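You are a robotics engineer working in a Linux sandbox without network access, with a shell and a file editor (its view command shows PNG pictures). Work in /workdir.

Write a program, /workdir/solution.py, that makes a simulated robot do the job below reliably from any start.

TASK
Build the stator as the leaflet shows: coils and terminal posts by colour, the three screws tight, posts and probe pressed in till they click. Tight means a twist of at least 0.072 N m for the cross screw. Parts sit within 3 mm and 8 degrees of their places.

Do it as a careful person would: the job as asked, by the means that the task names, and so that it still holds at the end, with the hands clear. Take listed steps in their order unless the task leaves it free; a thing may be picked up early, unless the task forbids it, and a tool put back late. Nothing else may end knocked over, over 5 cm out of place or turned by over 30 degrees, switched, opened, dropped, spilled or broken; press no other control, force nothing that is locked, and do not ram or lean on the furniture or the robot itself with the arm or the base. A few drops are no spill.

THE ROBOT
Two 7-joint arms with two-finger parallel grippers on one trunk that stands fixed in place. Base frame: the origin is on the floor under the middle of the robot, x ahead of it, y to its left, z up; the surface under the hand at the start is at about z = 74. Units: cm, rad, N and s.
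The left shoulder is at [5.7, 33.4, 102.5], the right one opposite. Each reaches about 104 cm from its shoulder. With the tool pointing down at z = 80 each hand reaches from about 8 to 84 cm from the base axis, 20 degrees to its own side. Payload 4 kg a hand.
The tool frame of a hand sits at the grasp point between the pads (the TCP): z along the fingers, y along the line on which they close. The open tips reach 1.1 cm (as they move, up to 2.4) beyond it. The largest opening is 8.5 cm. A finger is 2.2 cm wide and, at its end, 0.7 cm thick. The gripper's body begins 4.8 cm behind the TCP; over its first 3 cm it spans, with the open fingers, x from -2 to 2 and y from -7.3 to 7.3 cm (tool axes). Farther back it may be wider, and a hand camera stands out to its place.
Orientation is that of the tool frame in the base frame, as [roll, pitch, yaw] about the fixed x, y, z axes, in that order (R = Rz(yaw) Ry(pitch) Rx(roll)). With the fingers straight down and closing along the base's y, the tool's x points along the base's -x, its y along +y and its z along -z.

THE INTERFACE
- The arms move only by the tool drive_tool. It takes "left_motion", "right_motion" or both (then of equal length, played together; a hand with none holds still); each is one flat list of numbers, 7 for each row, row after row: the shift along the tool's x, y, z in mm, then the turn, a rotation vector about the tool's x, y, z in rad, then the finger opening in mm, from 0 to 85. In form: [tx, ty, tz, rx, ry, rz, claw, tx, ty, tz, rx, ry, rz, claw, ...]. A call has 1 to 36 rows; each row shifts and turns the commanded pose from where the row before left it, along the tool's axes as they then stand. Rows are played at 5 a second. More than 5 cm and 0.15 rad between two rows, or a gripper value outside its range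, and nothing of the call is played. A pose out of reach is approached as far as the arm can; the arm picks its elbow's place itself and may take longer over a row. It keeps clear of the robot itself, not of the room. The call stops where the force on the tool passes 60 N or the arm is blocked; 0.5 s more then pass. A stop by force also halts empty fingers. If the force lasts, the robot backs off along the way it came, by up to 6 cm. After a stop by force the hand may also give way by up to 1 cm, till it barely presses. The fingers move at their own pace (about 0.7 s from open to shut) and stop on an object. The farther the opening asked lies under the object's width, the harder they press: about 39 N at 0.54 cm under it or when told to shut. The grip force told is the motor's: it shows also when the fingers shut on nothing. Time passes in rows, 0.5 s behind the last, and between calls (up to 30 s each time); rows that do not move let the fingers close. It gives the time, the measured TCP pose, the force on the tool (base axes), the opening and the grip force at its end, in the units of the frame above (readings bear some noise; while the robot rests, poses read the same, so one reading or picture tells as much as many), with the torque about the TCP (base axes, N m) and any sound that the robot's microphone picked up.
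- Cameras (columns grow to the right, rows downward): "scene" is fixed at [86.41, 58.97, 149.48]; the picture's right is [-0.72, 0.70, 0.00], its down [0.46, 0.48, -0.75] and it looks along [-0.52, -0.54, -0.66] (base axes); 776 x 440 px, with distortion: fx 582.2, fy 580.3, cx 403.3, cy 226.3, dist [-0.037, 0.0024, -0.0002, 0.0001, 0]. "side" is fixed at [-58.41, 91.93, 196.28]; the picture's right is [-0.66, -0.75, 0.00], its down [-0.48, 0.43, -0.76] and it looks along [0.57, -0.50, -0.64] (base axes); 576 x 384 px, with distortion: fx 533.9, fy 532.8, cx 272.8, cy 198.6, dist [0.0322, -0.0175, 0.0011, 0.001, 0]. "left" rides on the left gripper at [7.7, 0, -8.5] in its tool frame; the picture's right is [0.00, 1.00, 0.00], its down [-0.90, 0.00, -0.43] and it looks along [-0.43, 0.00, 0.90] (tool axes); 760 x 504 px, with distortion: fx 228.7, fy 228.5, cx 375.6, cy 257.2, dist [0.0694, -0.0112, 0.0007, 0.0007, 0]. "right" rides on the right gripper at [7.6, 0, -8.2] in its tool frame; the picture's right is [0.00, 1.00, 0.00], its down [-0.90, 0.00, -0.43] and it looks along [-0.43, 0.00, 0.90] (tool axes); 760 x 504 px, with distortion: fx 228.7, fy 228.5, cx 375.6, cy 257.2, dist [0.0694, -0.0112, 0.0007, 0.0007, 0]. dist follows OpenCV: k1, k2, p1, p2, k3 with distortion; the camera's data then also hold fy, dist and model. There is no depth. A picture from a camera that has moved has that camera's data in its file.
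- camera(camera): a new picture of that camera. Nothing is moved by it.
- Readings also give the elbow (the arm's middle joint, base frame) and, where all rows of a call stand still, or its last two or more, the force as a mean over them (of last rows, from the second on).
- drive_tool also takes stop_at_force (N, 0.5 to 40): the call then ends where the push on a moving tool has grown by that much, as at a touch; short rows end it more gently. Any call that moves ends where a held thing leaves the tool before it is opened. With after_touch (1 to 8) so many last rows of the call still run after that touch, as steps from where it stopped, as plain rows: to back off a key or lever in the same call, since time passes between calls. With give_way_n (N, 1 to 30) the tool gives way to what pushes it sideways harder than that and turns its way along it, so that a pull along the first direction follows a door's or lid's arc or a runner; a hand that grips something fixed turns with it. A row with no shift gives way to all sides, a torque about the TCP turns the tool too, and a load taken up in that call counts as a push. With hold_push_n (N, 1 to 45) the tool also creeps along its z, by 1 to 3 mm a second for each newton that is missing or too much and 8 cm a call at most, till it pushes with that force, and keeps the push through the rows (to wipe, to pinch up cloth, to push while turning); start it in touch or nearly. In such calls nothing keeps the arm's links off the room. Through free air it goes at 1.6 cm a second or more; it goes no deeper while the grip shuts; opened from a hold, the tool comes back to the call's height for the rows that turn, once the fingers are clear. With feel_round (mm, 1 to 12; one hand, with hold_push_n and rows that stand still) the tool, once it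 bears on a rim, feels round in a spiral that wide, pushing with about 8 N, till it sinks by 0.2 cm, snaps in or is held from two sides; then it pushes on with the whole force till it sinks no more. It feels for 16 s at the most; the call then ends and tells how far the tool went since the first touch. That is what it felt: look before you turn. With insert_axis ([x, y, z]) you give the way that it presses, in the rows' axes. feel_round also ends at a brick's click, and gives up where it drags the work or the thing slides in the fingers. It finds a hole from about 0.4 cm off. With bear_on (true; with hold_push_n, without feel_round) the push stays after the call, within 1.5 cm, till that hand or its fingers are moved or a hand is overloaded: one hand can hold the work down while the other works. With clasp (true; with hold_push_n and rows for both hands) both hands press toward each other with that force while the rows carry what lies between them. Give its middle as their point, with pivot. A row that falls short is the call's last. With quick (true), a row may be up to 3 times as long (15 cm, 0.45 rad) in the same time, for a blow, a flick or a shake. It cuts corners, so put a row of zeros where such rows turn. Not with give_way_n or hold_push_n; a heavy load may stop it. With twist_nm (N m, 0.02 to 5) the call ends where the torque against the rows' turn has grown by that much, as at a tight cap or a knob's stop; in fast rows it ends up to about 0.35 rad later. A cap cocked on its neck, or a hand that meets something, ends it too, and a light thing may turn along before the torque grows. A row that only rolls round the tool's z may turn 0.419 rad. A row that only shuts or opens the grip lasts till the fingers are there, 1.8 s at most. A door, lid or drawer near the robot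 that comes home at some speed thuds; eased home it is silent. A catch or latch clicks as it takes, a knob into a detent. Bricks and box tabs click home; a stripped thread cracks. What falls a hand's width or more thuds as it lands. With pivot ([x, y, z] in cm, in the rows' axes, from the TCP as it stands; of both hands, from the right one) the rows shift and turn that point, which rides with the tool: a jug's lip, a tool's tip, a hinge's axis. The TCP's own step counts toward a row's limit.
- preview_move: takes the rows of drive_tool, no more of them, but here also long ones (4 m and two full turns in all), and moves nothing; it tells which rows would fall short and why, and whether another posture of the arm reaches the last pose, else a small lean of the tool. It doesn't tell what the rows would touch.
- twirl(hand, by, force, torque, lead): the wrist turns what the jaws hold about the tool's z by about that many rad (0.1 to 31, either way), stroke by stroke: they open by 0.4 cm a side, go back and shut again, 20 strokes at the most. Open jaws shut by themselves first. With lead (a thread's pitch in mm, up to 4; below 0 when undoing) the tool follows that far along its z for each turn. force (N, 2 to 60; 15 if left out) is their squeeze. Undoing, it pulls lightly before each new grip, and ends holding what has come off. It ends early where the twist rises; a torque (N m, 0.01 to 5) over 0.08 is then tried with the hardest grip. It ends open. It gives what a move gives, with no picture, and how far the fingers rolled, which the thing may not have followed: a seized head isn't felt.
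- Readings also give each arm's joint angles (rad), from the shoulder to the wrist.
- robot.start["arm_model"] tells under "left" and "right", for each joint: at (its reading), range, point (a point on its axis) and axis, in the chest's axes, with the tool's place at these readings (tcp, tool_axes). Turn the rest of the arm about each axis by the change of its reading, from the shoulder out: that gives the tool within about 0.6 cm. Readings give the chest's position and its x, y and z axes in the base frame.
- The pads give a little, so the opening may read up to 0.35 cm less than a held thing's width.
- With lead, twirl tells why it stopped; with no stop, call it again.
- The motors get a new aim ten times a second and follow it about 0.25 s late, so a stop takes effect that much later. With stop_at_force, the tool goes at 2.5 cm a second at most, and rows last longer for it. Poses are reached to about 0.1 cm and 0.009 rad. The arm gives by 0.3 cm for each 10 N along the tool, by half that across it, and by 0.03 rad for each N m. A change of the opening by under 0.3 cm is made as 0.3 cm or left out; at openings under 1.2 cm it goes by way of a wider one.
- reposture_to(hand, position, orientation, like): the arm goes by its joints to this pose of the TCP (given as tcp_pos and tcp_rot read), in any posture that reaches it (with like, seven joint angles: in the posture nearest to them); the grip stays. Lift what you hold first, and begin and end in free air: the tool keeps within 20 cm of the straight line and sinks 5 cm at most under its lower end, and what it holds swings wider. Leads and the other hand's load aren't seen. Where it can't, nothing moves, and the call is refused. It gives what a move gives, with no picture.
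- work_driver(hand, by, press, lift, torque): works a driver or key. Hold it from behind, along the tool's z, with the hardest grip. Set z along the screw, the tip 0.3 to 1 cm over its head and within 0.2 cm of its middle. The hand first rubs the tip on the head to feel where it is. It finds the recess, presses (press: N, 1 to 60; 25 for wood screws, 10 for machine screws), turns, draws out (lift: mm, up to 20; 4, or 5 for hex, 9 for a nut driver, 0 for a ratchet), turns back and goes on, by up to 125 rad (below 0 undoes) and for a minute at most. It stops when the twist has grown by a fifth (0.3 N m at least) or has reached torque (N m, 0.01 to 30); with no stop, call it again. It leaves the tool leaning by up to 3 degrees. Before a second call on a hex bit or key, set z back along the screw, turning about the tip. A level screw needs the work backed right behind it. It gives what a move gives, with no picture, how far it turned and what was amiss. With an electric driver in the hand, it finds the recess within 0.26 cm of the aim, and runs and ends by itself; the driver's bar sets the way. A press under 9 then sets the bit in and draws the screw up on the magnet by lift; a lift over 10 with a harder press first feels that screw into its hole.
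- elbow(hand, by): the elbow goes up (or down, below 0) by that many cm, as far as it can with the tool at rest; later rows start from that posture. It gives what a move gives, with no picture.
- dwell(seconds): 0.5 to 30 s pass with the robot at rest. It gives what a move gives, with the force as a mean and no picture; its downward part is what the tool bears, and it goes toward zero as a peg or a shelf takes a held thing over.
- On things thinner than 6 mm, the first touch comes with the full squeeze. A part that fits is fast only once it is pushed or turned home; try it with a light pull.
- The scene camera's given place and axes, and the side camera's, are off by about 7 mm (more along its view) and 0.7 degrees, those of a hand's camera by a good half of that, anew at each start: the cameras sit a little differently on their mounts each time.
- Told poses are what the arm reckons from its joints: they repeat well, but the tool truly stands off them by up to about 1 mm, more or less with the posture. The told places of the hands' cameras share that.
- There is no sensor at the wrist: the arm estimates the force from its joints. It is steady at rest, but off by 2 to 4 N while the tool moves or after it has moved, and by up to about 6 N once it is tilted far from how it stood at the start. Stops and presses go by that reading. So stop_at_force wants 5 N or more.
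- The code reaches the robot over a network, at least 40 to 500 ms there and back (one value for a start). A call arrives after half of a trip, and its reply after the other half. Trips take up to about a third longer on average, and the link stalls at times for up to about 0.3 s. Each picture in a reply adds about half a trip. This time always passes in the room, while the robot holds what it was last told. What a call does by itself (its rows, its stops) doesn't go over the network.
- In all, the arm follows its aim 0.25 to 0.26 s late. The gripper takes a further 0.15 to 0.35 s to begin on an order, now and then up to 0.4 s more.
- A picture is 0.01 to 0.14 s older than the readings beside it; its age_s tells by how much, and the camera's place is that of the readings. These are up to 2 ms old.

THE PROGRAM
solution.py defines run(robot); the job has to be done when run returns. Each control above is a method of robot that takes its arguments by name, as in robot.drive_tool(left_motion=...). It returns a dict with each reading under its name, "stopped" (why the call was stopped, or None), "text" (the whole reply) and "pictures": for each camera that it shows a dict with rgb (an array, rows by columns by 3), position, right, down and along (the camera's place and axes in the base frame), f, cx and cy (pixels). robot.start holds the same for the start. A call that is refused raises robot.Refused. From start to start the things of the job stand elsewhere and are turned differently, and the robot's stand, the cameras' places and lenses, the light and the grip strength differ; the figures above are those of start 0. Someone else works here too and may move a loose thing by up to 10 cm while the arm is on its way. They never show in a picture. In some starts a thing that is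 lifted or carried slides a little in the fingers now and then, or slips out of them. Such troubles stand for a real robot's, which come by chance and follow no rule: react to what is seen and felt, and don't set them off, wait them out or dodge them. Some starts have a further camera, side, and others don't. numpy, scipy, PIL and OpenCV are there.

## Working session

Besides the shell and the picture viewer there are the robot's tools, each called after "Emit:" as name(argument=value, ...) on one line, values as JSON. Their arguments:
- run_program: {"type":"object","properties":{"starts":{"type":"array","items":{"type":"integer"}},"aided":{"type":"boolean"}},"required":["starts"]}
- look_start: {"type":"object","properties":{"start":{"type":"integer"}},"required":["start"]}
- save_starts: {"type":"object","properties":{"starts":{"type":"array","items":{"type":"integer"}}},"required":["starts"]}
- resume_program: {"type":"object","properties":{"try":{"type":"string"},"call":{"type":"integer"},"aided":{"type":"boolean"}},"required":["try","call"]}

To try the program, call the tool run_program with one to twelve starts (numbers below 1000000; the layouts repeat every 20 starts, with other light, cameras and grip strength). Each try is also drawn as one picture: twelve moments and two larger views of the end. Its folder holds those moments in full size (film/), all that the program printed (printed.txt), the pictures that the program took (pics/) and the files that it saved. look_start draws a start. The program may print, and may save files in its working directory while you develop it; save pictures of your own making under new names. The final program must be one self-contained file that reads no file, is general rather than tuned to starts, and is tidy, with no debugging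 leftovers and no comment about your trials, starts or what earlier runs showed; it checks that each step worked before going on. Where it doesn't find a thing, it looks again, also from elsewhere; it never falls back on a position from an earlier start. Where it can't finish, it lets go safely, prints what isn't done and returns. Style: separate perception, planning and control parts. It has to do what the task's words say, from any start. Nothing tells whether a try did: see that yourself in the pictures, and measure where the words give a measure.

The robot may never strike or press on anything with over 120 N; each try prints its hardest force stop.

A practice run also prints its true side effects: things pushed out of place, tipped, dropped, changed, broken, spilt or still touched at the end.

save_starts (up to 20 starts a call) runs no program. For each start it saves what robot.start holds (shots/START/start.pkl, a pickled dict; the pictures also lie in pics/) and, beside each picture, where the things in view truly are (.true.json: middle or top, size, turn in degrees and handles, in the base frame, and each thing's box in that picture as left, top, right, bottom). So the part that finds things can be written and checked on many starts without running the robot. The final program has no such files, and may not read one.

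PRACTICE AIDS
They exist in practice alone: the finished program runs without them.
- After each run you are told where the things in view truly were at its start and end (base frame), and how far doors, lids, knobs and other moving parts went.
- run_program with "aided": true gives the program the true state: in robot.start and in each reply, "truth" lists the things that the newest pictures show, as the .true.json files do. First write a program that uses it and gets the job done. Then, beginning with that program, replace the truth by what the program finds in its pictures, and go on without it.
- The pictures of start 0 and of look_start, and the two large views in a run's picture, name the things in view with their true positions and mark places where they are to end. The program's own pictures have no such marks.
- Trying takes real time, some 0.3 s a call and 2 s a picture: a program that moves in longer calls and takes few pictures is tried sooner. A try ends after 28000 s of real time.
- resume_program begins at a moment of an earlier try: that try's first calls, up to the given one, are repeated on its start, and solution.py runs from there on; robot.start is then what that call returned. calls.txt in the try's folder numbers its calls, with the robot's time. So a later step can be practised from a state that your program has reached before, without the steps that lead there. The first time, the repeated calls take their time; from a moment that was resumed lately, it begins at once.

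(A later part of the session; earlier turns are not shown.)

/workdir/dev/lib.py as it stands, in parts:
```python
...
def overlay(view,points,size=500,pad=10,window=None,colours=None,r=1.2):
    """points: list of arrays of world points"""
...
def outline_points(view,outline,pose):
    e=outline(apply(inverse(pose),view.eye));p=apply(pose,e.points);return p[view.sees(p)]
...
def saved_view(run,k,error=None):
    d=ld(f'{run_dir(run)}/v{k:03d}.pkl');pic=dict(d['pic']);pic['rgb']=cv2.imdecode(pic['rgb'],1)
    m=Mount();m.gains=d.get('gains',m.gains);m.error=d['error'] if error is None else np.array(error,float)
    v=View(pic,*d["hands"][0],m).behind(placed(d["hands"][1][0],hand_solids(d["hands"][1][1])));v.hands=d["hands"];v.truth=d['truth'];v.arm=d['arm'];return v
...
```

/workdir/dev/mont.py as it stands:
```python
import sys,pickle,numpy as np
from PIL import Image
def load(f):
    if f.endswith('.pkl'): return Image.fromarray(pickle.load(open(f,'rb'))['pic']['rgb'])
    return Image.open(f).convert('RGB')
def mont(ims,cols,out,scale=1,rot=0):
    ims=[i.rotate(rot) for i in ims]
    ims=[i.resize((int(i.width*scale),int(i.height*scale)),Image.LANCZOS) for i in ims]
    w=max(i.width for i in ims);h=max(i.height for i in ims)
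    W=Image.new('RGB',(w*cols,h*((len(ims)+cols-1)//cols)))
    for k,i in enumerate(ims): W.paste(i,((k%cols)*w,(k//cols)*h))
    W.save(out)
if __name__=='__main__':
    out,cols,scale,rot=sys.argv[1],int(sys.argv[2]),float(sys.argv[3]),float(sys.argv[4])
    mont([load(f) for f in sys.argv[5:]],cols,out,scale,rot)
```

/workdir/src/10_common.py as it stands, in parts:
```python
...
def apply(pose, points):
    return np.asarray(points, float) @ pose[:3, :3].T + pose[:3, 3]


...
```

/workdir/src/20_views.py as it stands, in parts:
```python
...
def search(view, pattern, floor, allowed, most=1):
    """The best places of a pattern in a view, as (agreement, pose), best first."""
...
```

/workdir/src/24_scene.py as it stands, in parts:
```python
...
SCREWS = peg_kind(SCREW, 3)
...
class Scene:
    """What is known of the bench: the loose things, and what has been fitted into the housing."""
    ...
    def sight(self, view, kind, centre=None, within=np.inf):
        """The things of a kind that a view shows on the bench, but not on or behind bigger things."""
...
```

```bash
cd /workdir/runs; for s in 0 1 7; do echo "== $s"; tail -11 024_start$s/log.txt | cut -c1-300; done; grep -n "60 N\|force on the tool passed\|overload" 024_start0/log.txt | cut -c1-300; cd ../dev; cat > t13.py <<'E'
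from lib import *
from t9 import nm
ims=[]
for s,k in ((0,36),(7,36),(1,36)):
    d=f'/workdir/runs/024_start{s}'
    f=[l for l in open(d+'/log.txt') if 'pick screw' in l][0];k=int(re.search(r' v(\d+)',f).group(1))
    v=saved_view(d,k);c=apply(v.tool,[0,0,10.3])
    S=Scene();S.bare[:]=True
    for th in sorted(S.sight(v,SCREWS,c,3),key=lambda t:-t.score)[:1]:
        print(th.middle,th.score,np.degrees(np.arctan2(th.pose[1,2],th.pose[0,2])))
        ims.append(overlay(v,[outline_points(v,SCREWS.outline,th.pose)],380,pad=25))
    ims.append(overlay(v,[],570,window=(0,0,760,504)))
mont(ims,2,'../tmp/a.png')
E
python t13.py
```

```text
== 0
[160 t=342 v34] lowered [ 0.01  0.   -0.07] [-0.3 -1.8  6.5]
[161 t=343 v34] let go 2.31 [ 0.5 -1.9  2.9]
[163 t=344 v35] seated 0.7833917066033619 [-0.07  0.04 -0.08] [-0.1   0.31  0.19]
[163 t=344 v35] CHECKPOINT 
[166 t=349 v36] pick screw left [ 39.75 -12.34  74.43] 0.72 [0.42 0.12]
[169 t=357 v36]    drive_tool: stopped in row 11 (left hand): the force on the tool changed by as much as was asked | 
[169 t=357 v36] touch [ 0.04 -0.03 -0.19] [ 1.3 -0.6  1. ]
[171 t=359 v36]    drive_tool: stopped in row 1 (left hand): the force on the tool passed its limit at 60 N (the readings are from after the stop) | stops so far: 1, the hardest at 60 N
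[171 t=359 v36] gripped 0.0 [ 0.02  0.03 -0.02] [-0.4 -1.5  4.3]
[172 t=360 v36]    drive_tool: None | stops so far: 1, the hardest at 60 N
[173 t=362 v36]    drive_tool: None | stops so far: 1, the hardest at 60 N
== 1
[155 t=321 v34]    drive_tool: stopped in row 7 (left hand): the force on the tool changed by as much as was asked | 
[155 t=321 v34] lowered [ 0.01 -0.03  1.04] [ 4.2  0.3 -0.2]
[156 t=322 v34] let go 2.45 [ 3.3  1.5 -0.4]
[158 t=324 v35] seated 0.3394918701305032 [-0.05 -0.08  0.49] [ 0.38  4.1  -0.82]
[158 t=324 v35] CHECKPOINT 
[162 t=333 v36] pick screw right [ 56.71 -27.6   74.42] 0.86 [1.37 0.17]
[165 t=340 v36]    drive_tool: stopped in row 8 (right hand): the force on the tool changed by as much as was asked | 
[165 t=340 v36] touch [ 0.05 -0.02 -0.14] [-1.   1.5  1.7]
[168 t=343 v36] gripped 0.59 [ 0.04 -0.06  0.01] [-1.1  0.8  1.1]
[169 t=345 v36] meeting [ 50.88 -13.13  85.08] [-0.38  0.91 -0.16] 0.9876883405951375 [-0.24  1.25 -0.16  1.31 -0.92  1.63  2.58]
[179 t=368 v38] taker gap 0.0 [ 2.6 -0.5  2.3] [-1.5  3.5 -1.5]
== 7
[144 t=295 v33] pick ring left [ 42.38 -15.98  74.01] 0.92 [0.41 0.  ]
[148 t=301 v33] gripped 1.88 [-0.01 -0.01 -0.05] [-1.3 -1.   1.2]
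[151 t=307 v34] in hand 0.8162371378011637 [-0.02 -0.04  0.01] [ 0.31 -0.53  0.  ] housing True [0.02 0.02 0.01]
[156 t=313 v34] lowered [-0.02 -0.02  0.01] [-2.3  0.7  7. ]
[157 t=315 v34] let go 2.43 [-0.9 -0.6  1.5]
[159 t=317 v35] seated 0.8657196533068633 [ 0.   -0.01  0.01] [-0.15 -0.13 -0.14]
[159 t=317 v35] CHECKPOINT 
[163 t=326 v36] pick screw right [ 61.84 -21.14  74.31] 0.83 [0.05 0.04]
[167 t=334 v36]    drive_tool: stopped in row 10 (right hand): the force on the tool changed by as much as was asked | 
[167 t=334 v36] touch [ 0.07  0.02 -0.06] [0.1 0.2 1.2]
[169 t=336 v36] gripped 0.0 [-0.02 -0.01 -0.01] [ 1.4 -1.1  4.5]
58:[171 t=359 v36]    drive_tool: stopped in row 1 (left hand): the force on the tool passed its limit at 60 N (the readings are from after the stop) | stops so far: 1, the hardest at 60 N
60:[172 t=360 v36]    drive_tool: None | stops so far: 1, the hardest at 60 N
61:[173 t=362 v36]    drive_tool: None | stops so far: 1, the hardest at 60 N
[ 39.794 -12.324  74.335] 0.7100102895847731 36.17014760750859
[ 61.831 -21.13   74.332] 0.8352625994455247 130.85814990973896
[ 56.68  -27.603  74.334] 0.8746770940303793 0.7548626729893432
```

View /workdir/tmp/a.png

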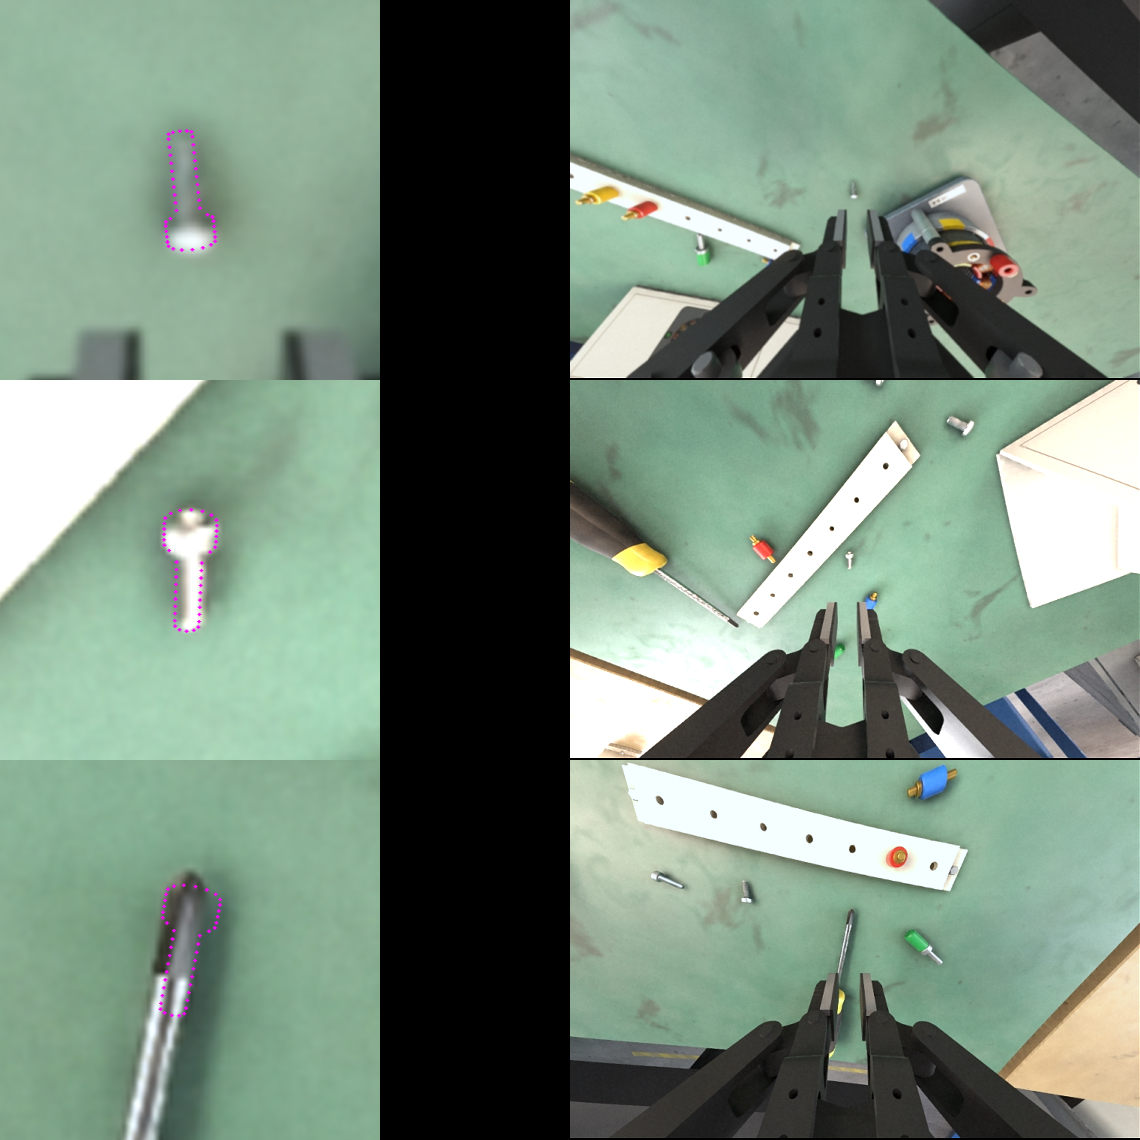

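```bash
cd /workdir && wc -l src/*.py dev/*.py && cat src/10_common.py src/20_views.py
```

```text
   240 src/10_common.py
   349 src/20_views.py
   211 src/22_shapes.py
   329 src/24_scene.py
   246 src/30_planning.py
   148 src/32_tasks.py
   163 src/40_control.py
   297 src/50_job.py
    44 dev/base0.py
    11 dev/build.py
    11 dev/cam0.py
    56 dev/hooks.py
    59 dev/lib.py
   101 dev/meas.py
    18 dev/meas2.py
    15 dev/mont.py
     9 dev/summ.py
    24 dev/t1.py
    15 dev/t10.py
    21 dev/t11.py
     8 dev/t12.py
    13 dev/t13.py
    23 dev/t2.py
    20 dev/t3.py
    18 dev/t4.py
    19 dev/t5.py
    10 dev/t6.py
     6 dev/t7.py
     8 dev/t8.py
    18 dev/t9.py
  2510 total
"""Builds the stator of the leaflet: six coils, the ring, three screws, three posts and the probe.

Units are cm, rad, N and s. Poses are 4 x 4 matrices, in the base frame unless said otherwise.
The file has five parts: geometry, perception, planning, control and the job.
"""
import copy
import heapq
import itertools
import re
import warnings
from dataclasses import dataclass

import cv2
import numpy as np
from scipy.spatial.transform import Rotation

# ======================================================================================
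# Geometry: poses, and the shapes of the hand and the parts
# ======================================================================================

UP = np.array([0.0, 0.0, 1.0])
DOWN = np.diag([-1.0, 1.0, -1.0])
rad = np.radians


def frame(axes=np.eye(3), origin=(0, 0, 0)):
    pose = np.eye(4)
    pose[:3, :3] = axes
    pose[:3, 3] = origin
    return pose


def shift(x=0.0, y=0.0, z=0.0):
    return frame(origin=(x, y, z))


def turn(x=0.0, y=0.0, z=0.0):
    return frame(cv2.Rodrigues(np.array([x, y, z], float))[0])


def step(six):
    """The pose of a shift and a rotation vector."""
    return shift(*six[:3]) @ turn(*six[3:])


def upright(x, y, z, yaw=0.0):
    return shift(x, y, z) @ turn(z=yaw)


def raised(pose, height):
    return shift(z=height) @ pose


def about(pivot, motion):
    """A motion carried out around a point."""
    return shift(*pivot) @ motion @ shift(*-np.asarray(pivot))


def leaned(pose, pivot, toward, angle):
    """The pose tipped about a pivot, so that what is above the pivot comes nearer to a point."""
    return about(pivot, turn(*(angle * unit(np.cross(UP, toward - pivot))))) @ pose


def along(axis, origin, hint=UP):
    """A frame with its z along the axis and its x as near to the hint as can be."""
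    z = unit(axis)
    if abs(z @ unit(hint)) > 0.999:
        hint = np.roll(hint, 1)
    y = unit(np.cross(z, hint))
    return frame(np.c_[np.cross(y, z), y, z], origin)


def inverse(pose):
    return frame(pose[:3, :3].T, -pose[:3, :3].T @ pose[:3, 3])


def apply(pose, points):
    return np.asarray(points, float) @ pose[:3, :3].T + pose[:3, 3]


def unit(vectors):
    vectors = np.asarray(vectors, float)
    return vectors / np.maximum(np.linalg.norm(vectors, axis=-1, keepdims=True), 1e-9)


def polar(radius, angle, z=0.0):
    return np.stack(np.broadcast_arrays(radius * np.cos(angle), radius * np.sin(angle), z), -1)


def wrap(angle):
    return (angle + np.pi) % (2 * np.pi) - np.pi


def yaw_of(pose):
    return np.arctan2(pose[1, 0], pose[0, 0])


def distance(a, b):
    """Level distance between points."""
    return np.linalg.norm(np.asarray(a, float)[..., :2] - np.asarray(b, float)[..., :2], axis=-1)


def angle_between(a, b):
    return np.arccos(np.clip(unit(a) @ unit(b), -1, 1))


def rotation_between(a, b):
    """The rotation vector from pose a to pose b, in the axes of a."""
    return Rotation.from_matrix(a[:3, :3].T @ b[:3, :3]).as_rotvec()


def apart(a, b):
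    """Distance and angle between two poses."""
    return np.linalg.norm(a[:3, 3] - b[:3, 3]), np.linalg.norm(rotation_between(a, b))


def between(a, b, count):
    """Evenly spaced poses after a, up to b."""
    rotation = rotation_between(a, b)
    return [shift(*(t * (b[:3, 3] - a[:3, 3]))) @ a @ turn(*(t * rotation))
            for t in np.arange(1, count + 1) / count]


def solid(outline, low, high):
    """The planes (normal, offset) of an upright prism over a convex anticlockwise outline."""
    outline = np.asarray(outline, float)[:, :2]
    sides = np.roll(outline, -1, 0) - outline
    normals = unit(np.c_[sides[:, 1], -sides[:, 0], np.zeros(len(sides))])
    return np.c_[np.r_[normals, [-UP, UP]], np.r_[(normals[:, :2] * outline).sum(1), -low, high]]


def box(low, high):
    return solid([high[:2], (low[0], high[1]), low[:2], (high[0], low[1])], low[2], high[2])


def drum(centre, radius, low, high):
    return solid(centre + polar(1.02 * radius, np.arange(12) * np.pi / 6), low, high)


def placed(pose, solids):
    turned = [planes[:, :3] @ pose[:3, :3].T for planes in solids]
    return [np.c_[normals, planes[:, 3] + normals @ pose[:3, 3]] for normals, planes in zip(turned, solids)]


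def room_from(solids, points):
    """About how far each point lies outside the nearest solid."""
    room = np.full(np.shape(points)[:-1], np.inf)
    for planes in solids:
        room = np.minimum(room, (points @ planes[:, :3].T - planes[:, 3]).max(-1))
    return room


def crosses(solids, eye, points, slack=0.0):
    """Which lines from the eye to the points pass through a solid."""
    ways = np.asarray(points, float) - eye
    crossed = np.zeros(ways.shape[:-1], bool)
    for planes in solids:
        rates = ways @ planes[:, :3].T
        times = (planes[:, 3] + slack - planes[:, :3] @ eye) / np.where(np.abs(rates) < 1e-9, 1e-9, rates)
        entering = rates <= -1e-9
        crossed |= np.where(entering, times, 0).max(-1) < np.where(entering, 1, times).min(-1).clip(max=1)
    return crossed


PAD_HALF_WIDTH, PAD_THICKNESS, PAD_LENGTH, WIDEST = 1.1, 0.72, 3.75, 8.5


def fingertip(gap):
    """How far the tips reach beyond the TCP at an opening."""
    return 2.42 + 0.869 * (np.sqrt(5.715 ** 2 - (gap / 2 - 0.364) ** 2) - 5.703)


# The housing's frame lies on the bench under the stator's axis, with the probe's pillar on x.
# Seated coils share that axis; the seated ring shares the frame, lifted onto the pillars.
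PLATE_HALF, PLATE_TOP, RIM_TOP, PILLAR_TOP = 7.3, 1.2, 3.86, 6.5
POCKETS = {"red": rad([0, 180]), "yellow": rad([60, 240]), "blue": rad([120, 300])}
EARS, EAR_CIRCLE = rad([35, 145, 270]), 6.1
SOCKETS = {"blue": rad(90), "red": rad(210), "yellow": rad(330)}
SOCKET_CIRCLE, SOCKET_TOP = 4.4, 1.87
PROBE_HOLE = np.array([6.3, 0.0, 5.45])
RING_INNER, RING_OUTER, RING_TOP = 3.51, 5.21, 0.8
COIL_INNER, COIL_OUTER, COIL_TOP, PIN_CIRCLE, PIN_TOP = 2.04, 4.63, 5.17, 4.3, 6.2
COIL_MIDDLE = np.array([3.3, 0.0, 3.0])
COIL_WIDTH, COIL_GRIP, COIL_SEAT = 2.77, 2.85, 1.3
RACK_LENGTH, RACK_WIDTH, RACK_TOP, RACK_FLOOR = 24.7, 3.4, 1.3, 0.4
RACK_HOLES = np.array([(3.6 * k, 0, RACK_TOP) for k in range(-3, 4)])
LEAFLET_WIDTH, LEAFLET_FOOT, LEAFLET_TOP = 42.0, np.array([-9.6, 0, 0]), np.array([5.4, 0, 26.5])
BENCH, BENCH_COLOUR = 74.0, (0.81, 1.0, 0.86)


@dataclass(frozen=True)
class Peg:
    """A turned part. Its frame has the origin at the tip and z towards the head.

    A section is (from, to, radius, material). Waist is where a hand grips it crosswise, and neck is
    how far the fingertips reach down when a hand takes it by the head. It lies tilted by lean.
    """
    name: str
    sections: tuple
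    waist: float
    neck: float
    lean: float = 0.0

    @property
    def length(self):
        return self.sections[-1][1]

    @property
    def radius(self):
        return max(section[2] for section in self.sections)

    @property
    def shoulder(self):
        return self.sections[0][1]

    @property
    def middle(self):
        return np.array([0.0, 0.0, self.length / 2])

    def width(self, first, last):
        """The greatest diameter between two heights."""
        return 2 * max(radius for low, high, radius, _ in self.sections if low < last and high > first)


SCREW = Peg("screw", ((0, 1.6, 0.21, "steel"), (1.6, 2.0, 0.43, "steel")), -0.15, 1.5, rad(9))
PROBE = Peg("probe", ((0, 2.4, 0.28, "steel"), (2.4, 3.0, 0.7, "steel"), (3.0, 5.4, 0.62, "green")), 1.05, 4.4)
POSTS = {colour: Peg(colour + " post", ((0, 0.9, 0.25, "brass"), (0.9, 2.5, 0.7, colour),
                                        (2.5, 2.75, 0.45, "brass"), (2.75, 3.4, 0.25, "brass")), -0.33, 1.35)
         for colour in SOCKETS}
DRIVER = Peg("screwdriver", ((0, 1.3, 0.24, "dark"), (1.3, 9.45, 0.25, "steel"), (9.45, 11.9, 1.3, "yellow"),
                             (11.9, 13.6, 1.4, "dark"), (13.6, 18.2, 1.6, "dark"), (18.2, 19.6, 1.6, "yellow")),
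             12.4, 14.8)


class Setback(Exception):
    """A step didn't work; it may be tried again."""


class Dropped(Setback):
    """A thing has left the fingers."""


# ======================================================================================
# Perception: pictures, coarse search by colour, fine fit to edges
# ======================================================================================

CONTRASTS = {"red": (1, -0.7, -0.3), "yellow": (0.6, 0.4, -1), "brass": (0.6, 0.4, -1),
             "blue": (-0.7, -0.3, 1), "green": (-0.7, 1, -0.3), "copper": (1, -0.2, -0.6),
             "pale": (0.35, 0.35, 0.35), "dark": (-0.35, -0.35, -0.35), "grey": (0.6, -1.3, 0.6),
             "steel": (0, 0, 0)}


def ramp(values, zero, one):
    return np.clip((values - zero) / (one - zero), 0, 1)


def hand_solids(gap):
    """The parts of a hand that hide things from a camera, in the tool frame."""
    tip, half = fingertip(gap), gap / 2
    finger = [((-1.1, half + 0.03, tip - PAD_LENGTH), (1.1, half + 0.67, tip - 0.35)),
              ((-0.7, half + 0.03, tip - 1), (0.7, half + 0.67, tip - 0.03)),
              ((-1.5, half + 0.1, tip - 6), (1.5, half + 2.3, tip - 3.3)),
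              ((-2.0, half + 0.1, -9), (2.0, 7.4, tip - 4.9))]
    mirrored = [((a[0], -b[1], a[2]), (b[0], -a[1], b[2])) for a, b in finger]
    return [box(*corners) for corners in finger + mirrored + [((-3.8, -4.3, -16), (2.6, 4.3, -4.7))]]


class Mount:
    """Where a hand's camera sits on the tool as told, by how much that is off, and its white balance."""

    def __init__(self):
        self.readings, self.error, self.gains = [], np.zeros(6), np.ones(3, np.float32)

    def tool_for(self, camera, tool):
        """The tool's pose by way of the camera's, which is told more finely."""
        self.readings.append(inverse(tool) @ camera)
        mean = np.mean(self.readings, 0)
        return camera @ inverse(frame(Rotation.from_matrix(mean[:3, :3]).as_matrix(), mean[:3, 3]))


class View:
    """A picture from a hand's camera, with the means to relate it to the room."""

    def __init__(self, picture, tool, gap, mount):
        axes = np.c_[picture["right"], picture["down"], picture["along"]]
        self.told = frame(Rotation.from_matrix(axes).as_matrix(), picture["position"])
        self.tool, self.gap, self.mount = mount.tool_for(self.told, tool), gap, mount
        self.screens = placed(self.tool, hand_solids(gap))
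        self.rgb = np.asarray(picture["rgb"])
        self.size = np.array(self.rgb.shape[1::-1])
        self.focal = np.array([picture["f"], picture.get("fy", picture["f"])])
        self.centre = np.array([picture["cx"], picture["cy"]])
        self.distortion = np.array(picture.get("dist", np.zeros(5)), float)
        self.maps, self.mask = {}, None

    @property
    def image(self):
        if "image" not in self.maps:
            self.maps["image"] = brightened(self.rgb * self.mount.gains)
        return self.maps["image"]

    @property
    def camera(self):
        return self.told @ step(self.mount.error)

    @property
    def eye(self):
        return self.camera[:3, 3]

    def pixels(self, local):
        """Where points given in the camera's frame show; far off if they don't."""
        depth = np.maximum(local[..., 2], 1e-3)
        x, y = local[..., 0] / depth, local[..., 1] / depth
        k1, k2, p1, p2, k3 = self.distortion
        squared = np.minimum(x * x + y * y, 4.0)
        scale = 1 + squared * (k1 + squared * (k2 + squared * k3))
        bent = np.stack([x * scale + 2 * p1 * x * y + p2 * (squared + 2 * x * x),
                         y * scale + 2 * p2 * x * y + p1 * (squared + 2 * y * y)], -1)
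        return bent * self.focal + self.centre

    def project(self, points):
        return self.pixels(apply(inverse(self.camera), points))

    def rays(self, pixels):
        pixels = np.asarray(pixels, float)
        local = np.ones(pixels.shape[:-1] + (3,))
        local[..., :2] = (pixels - self.centre) / self.focal
        for _ in range(6):
            local[..., :2] += 0.85 * (pixels - self.pixels(local)) / self.focal
        return local @ self.camera[:3, :3].T

    def on_plane(self, pixels, height):
        rays = self.rays(pixels)
        return self.eye + rays * ((height - self.eye[2]) / np.minimum(rays[..., 2], -1e-3))[..., None]

    def behind(self, solids):
        """The same view, with more things in the way."""
        view = copy.copy(self)
        view.screens, view.mask = self.screens + list(solids), None
        return view

    def sees(self, points, slack=0.0):
        """Which points lie in the picture with nothing in front of them."""
        pixels = self.project(points)
        return ((pixels > 3) & (pixels < self.size - 4)).all(-1) & ~crosses(self.screens, self.eye, points, slack)

    @property
    def clear(self):
        """Which pixels look past all that is in the way."""
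        if self.mask is None:
            grid = np.stack(np.meshgrid(*(np.arange(1.5, n, 4) for n in self.size)), -1)
            hidden = crosses(self.screens, self.eye, self.eye + 90 * self.rays(grid), 0.08)
            self.mask = cv2.resize(1 - hidden.astype(np.uint8), tuple(self.size), interpolation=cv2.INTER_NEAREST)
        return self.mask

    def material(self, name):
        """How much each pixel looks like a material, from 0 to 255."""
        if name not in self.maps:
            self.maps.update({key: (255 * values).astype(np.uint8)
                              for key, values in material_maps(self.image).items()})
        return self.maps[name]

    def shows(self, name, pixels):
        """How much some pixels look like a material, from 0 to 1; "not ..." is the opposite."""
        if name.startswith("not "):
            return 1 - self.shows(name[4:], pixels)
        return self.sample(self.material(name), pixels) / 255

    def sample(self, image, pixels, method=cv2.INTER_LINEAR):
        flat = np.clip(pixels, -10, 5000).astype(np.float32).reshape(-1, 2)
        padded = np.resize(flat, (-(-len(flat) // 256), 256, 2))
        values = cv2.remap(image, padded, None, method, borderMode=cv2.BORDER_REPLICATE)
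        return values.reshape((-1,) + image.shape[2:])[:len(flat)].reshape(pixels.shape[:-1] + image.shape[2:])


def greenness(image):
    return 1 - (image[..., 0] + image[..., 2]) / (2 * image[..., 1] + 1)


def brightened(rgb):
    """The picture, smoothed, and made brighter if the bench looks dim."""
    image = cv2.GaussianBlur(rgb.astype(np.float32), (0, 0), 0.5)
    pixels = image[::6, ::6].reshape(-1, 3)
    bench = pixels[(np.abs(greenness(pixels) - 0.2) < 0.1) & (pixels.argmax(1) == 1), 1]
    return image * float(np.clip(175 / np.median(bench), 1, 1.5)) if len(bench) > 500 else image


def material_maps(image):
    hue, saturation, value = cv2.split(cv2.cvtColor(image, cv2.COLOR_RGB2HSV))
    green = greenness(image)

    def hued(middle, half):
        return ramp(np.abs((hue - middle + 180) % 360 - 180), half + 8, half) * ramp(value, 35, 65)

    vivid = ramp(saturation, 0.25, 0.42)
    bench = (ramp(np.abs(hue - 135), 60, 45) * ramp(green, 0.06, 0.12) * ramp(green, 0.42, 0.34)
             * ramp(value, 50, 80))
    grey = ramp(saturation, 0.3, 0.18) * ramp(green, 0.12, 0.06)
    return {"red": hued(358, 10) * vivid, "yellow": hued(52, 9) * vivid, "blue": hued(214, 14) * vivid,
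            "green": hued(130, 16) * ramp(green, 0.32, 0.42), "copper": hued(22, 11) * vivid,
            "brass": np.maximum(hued(48, 18) * ramp(saturation, 0.1, 0.25), 0.4 * grey), "bench": bench, "grey": grey,
            "pale": ramp(value, 160, 205) * grey, "dark": ramp(value, 150, 115) * (1 - bench),
            "steel": ramp(saturation, 0.3, 0.2) * ramp(green, 0.15, 0.08)}


@dataclass
class Pattern:
    """Groups of points on a part with the material that shows there; a search starts at the anchors."""
    anchor: str
    anchors: np.ndarray
    marks: list
    yaws: int = 36

    @property
    def size(self):
        return max(np.abs(points[:, :2]).max() for _, points in self.marks)


def agreement(views, pattern, places, floor):
    """How well a pattern fits at each place (x, y, yaw) on a floor, from 0 to 1."""
    cos, sin = np.cos(places[:, 2:]), np.sin(places[:, 2:])
    logs = []
    for material, points in pattern.marks:
        x, y, z = np.transpose(points)
        spots = np.stack(np.broadcast_arrays(
            places[:, :1] + cos * x - sin * y, places[:, 1:2] + sin * x + cos * y, floor + z), -1)
        seen = matched = 0
        for view in views:
            pixels = view.project(spots)
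            clear = 1.0 * view.sample(view.clear, pixels) * ((pixels > 0) & (pixels < view.size)).all(-1)
            seen, matched = seen + clear, matched + clear * view.shows(material, pixels)
        values = (matched + 0.3 * np.maximum(1 - seen, 0)) / np.maximum(seen, 1)
        logs.append(np.log(0.04 + 0.96 * values.mean(1)))
    return np.exp(np.mean(logs, 0))


def climb(views, pattern, place, floor, stride=0.4):
    """The best place near a given one, with its agreement."""
    moves = np.array(list(itertools.product((0, -1, 1), repeat=3)), float)
    moves[:, 2] /= pattern.size
    while True:
        places = place + stride * moves
        scores = agreement(views, pattern, places, floor)
        best = np.argmax(scores)
        if scores[best] > scores[0] + 1e-3:
            place = places[best]
        elif stride > 0.06:
            stride /= 2
        else:
            return scores[0], place


def search(view, pattern, floor, allowed, most=1):
    """The best places of a pattern in a view, as (agreement, pose), best first."""
    rows, columns = np.nonzero(view.material(pattern.anchor) * view.clear > 127)
    spots = view.on_plane(np.c_[columns, rows], floor + pattern.anchors[0, 2])
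    spots = spots[allowed(spots)]
    if not len(spots):
        return []
    for cell in (0.35, 0.5, 0.7, 1.0, 1.4, 2.0, 2.8):
        _, groups, counts = np.unique(np.floor(spots[:, :2] / cell), axis=0, return_inverse=True,
                                      return_counts=True)
        if len(counts) * len(pattern.anchors) <= 350:
            break
    spots = np.c_[[np.bincount(groups.ravel(), spots[:, k]) / counts for k in (0, 1)]].T
    yaws = np.arange(pattern.yaws) * 2 * np.pi / pattern.yaws
    places = np.concatenate([np.c_[spots - apply(turn(z=yaw), anchor)[:2], np.full(len(spots), yaw)]
                             for yaw in yaws for anchor in pattern.anchors])
    scores = agreement([view], pattern, places, floor)
    climbed = []
    for _ in range(4 + 3 * most):
        best = np.argmax(scores)
        if scores[best] < 0.15:
            break
        climbed.append(climb([view], pattern, places[best], floor))
        scores[(distance(places, places[best]) < pattern.size / 3)
               & (np.abs(wrap(places[:, 2] - places[best, 2])) < 0.6)] = 0
    found = []
    for score, (x, y, yaw) in sorted(climbed, key=lambda pair: -pair[0]):
        if all(distance((x, y), pose[:3, 3]) > 0.7 * pattern.size for _, pose in found):
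            found.append((score, upright(x, y, floor, yaw)))
    return found[:most]


@dataclass
class Edges:
    """Points on edges. Seen along its tangent, each has its material on the left."""
    points: np.ndarray
    tangents: np.ndarray
    contrasts: np.ndarray

    def __getitem__(self, chosen):
        return Edges(self.points[chosen], self.tangents[chosen], self.contrasts[chosen])

    def moved(self, pose):
        return Edges(apply(pose, self.points), self.tangents @ pose[:3, :3].T, self.contrasts)


def joined(edges):
    return Edges(*(np.concatenate([getattr(part, name) for part in edges])
                   for name in ("points", "tangents", "contrasts")))


def arc(material, centre, radius, count, first=0.0, last=2 * np.pi):
    angles = first + (np.arange(count) + 0.5) / count * (last - first)
    return Edges(centre + polar(radius, angles), polar(np.sign(last - first), angles + np.pi / 2),
                 np.tile(CONTRASTS[material], (count, 1)))


def line(material, first, last, count):
    first, last = np.asarray(first, float), np.asarray(last, float)
    return Edges(first + (np.arange(count)[:, None] + 0.5) / count * (last - first),
                 np.tile(unit(last - first), (count, 1)), np.tile(CONTRASTS[material], (count, 1)))


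def find_edges(view, pixels, normals, contrasts, reach):
    """How far along each normal the likeliest edge lies, in pixels, and how sure that is."""
    offsets = np.arange(-reach - 1, reach + 1.01, 0.5)
    profiles = view.sample(view.image, pixels[:, None] + offsets[:, None] * normals[:, None], cv2.INTER_CUBIC)
    drops = profiles[:, :-2] - profiles[:, 2:]
    response = np.where(contrasts.any(1)[:, None], (drops * contrasts[:, None]).sum(2),
                        0.6 * np.linalg.norm(drops, axis=2))
    middle, offsets = response[:, 1:-1], offsets[2:-2]
    peaks = np.maximum(middle, 0) * (middle >= response[:, :-2]) * (middle >= response[:, 2:])
    best = np.argmax(peaks * np.exp(-0.5 * (offsets / reach) ** 2), 1)
    rows = np.arange(len(best))
    before, at, after = (response[rows, best + k] for k in range(3))
    fraction = np.clip(0.5 * (before - after) / np.minimum(before - 2 * at + after, -1e-6), -1, 1)
    return offsets[best] + 0.5 * fraction, ramp(peaks[rows, best], 3, 16)


def refine(sightings, spreads, reaches, first=0.0):
    """Finds the numbers that lay outlines onto the edges in pictures.

    A sighting is (view, outline, placing, hidden): placing maps the numbers to the outline's pose in the
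    camera's frame, and hidden says whether hands can hide it. Spreads tell how far from zero the numbers
    may be, and first where to begin. Gives the numbers, the share of edge points that then fit, and
    how sure each number is.
    """
    spreads = np.asarray(spreads, float)
    free = np.flatnonzero(spreads)
    numbers, share, sureness = np.zeros(len(spreads)) + first, 0.0, spreads.copy()
    for reach in reaches:
        slopes, offsets, weights = [], [], []
        for view, outline, placing, hidden in sightings:
            pose = placing(numbers)
            edges = outline(inverse(pose)[:3, 3])
            if hidden:
                edges = edges[view.sees(apply(view.camera @ pose, edges.points), 0.04)]
            if not len(edges.points):
                continue
            pixels = view.pixels(apply(pose, edges.points))
            tangents = unit(view.pixels(apply(pose, edges.points + 0.01 * edges.tangents)) - pixels)
            normals = tangents[:, ::-1] * [-1, 1]
            nudged = [view.pixels(apply(placing(numbers + 1e-4 * np.eye(len(numbers))[k]), edges.points))
                      for k in free]
            slopes.append(((np.array(nudged) - pixels) * normals).sum(2).T / 1e-4)
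            offset, weight = find_edges(view, pixels, normals, edges.contrasts, reach)
            offsets.append(offset)
            weights.append(weight)
        if sum(map(len, offsets)) < 6:
            return numbers, 0.0, spreads
        slopes, offsets, weights = map(np.concatenate, (slopes, offsets, weights))
        prior, change = np.diag((0.7 / spreads[free]) ** 2), np.zeros(len(free))
        for scale in np.geomspace(reach, 0.15 + 0.15 * reach, 8):
            robust = weights / (1 + ((offsets - slopes @ change) / scale) ** 2)
            system = slopes.T @ (slopes * robust[:, None]) + prior
            change = np.linalg.solve(system, slopes.T @ (robust * offsets) - prior @ numbers[free])
        numbers[free] += change
        share = np.mean(weights * (np.abs(offsets - slopes @ change) < 0.9))
        sureness[free] = 0.7 * np.sqrt(np.diag(np.linalg.inv(system)))
    return numbers, share, sureness


@dataclass
class Fit:
    pose: np.ndarray
    share: float
    sureness: np.ndarray


def fit(views, outline, pose, spreads, reaches=(5, 3, 2, 1.5), pivot=None):
    """Moves a pose, along and about the pivot's axes, till its outline fits the views."""
    pivot = shift(*pose[:3, 3]) if pivot is None else pivot
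    rest = inverse(pivot) @ pose
    sightings = [(view, outline, lambda six, lead=inverse(view.camera) @ pivot: lead @ step(six) @ rest, True)
                 for view in views]
    six, share, sureness = refine(sightings, spreads, reaches)
    return Fit(pivot @ step(six) @ rest, share, sureness)
```

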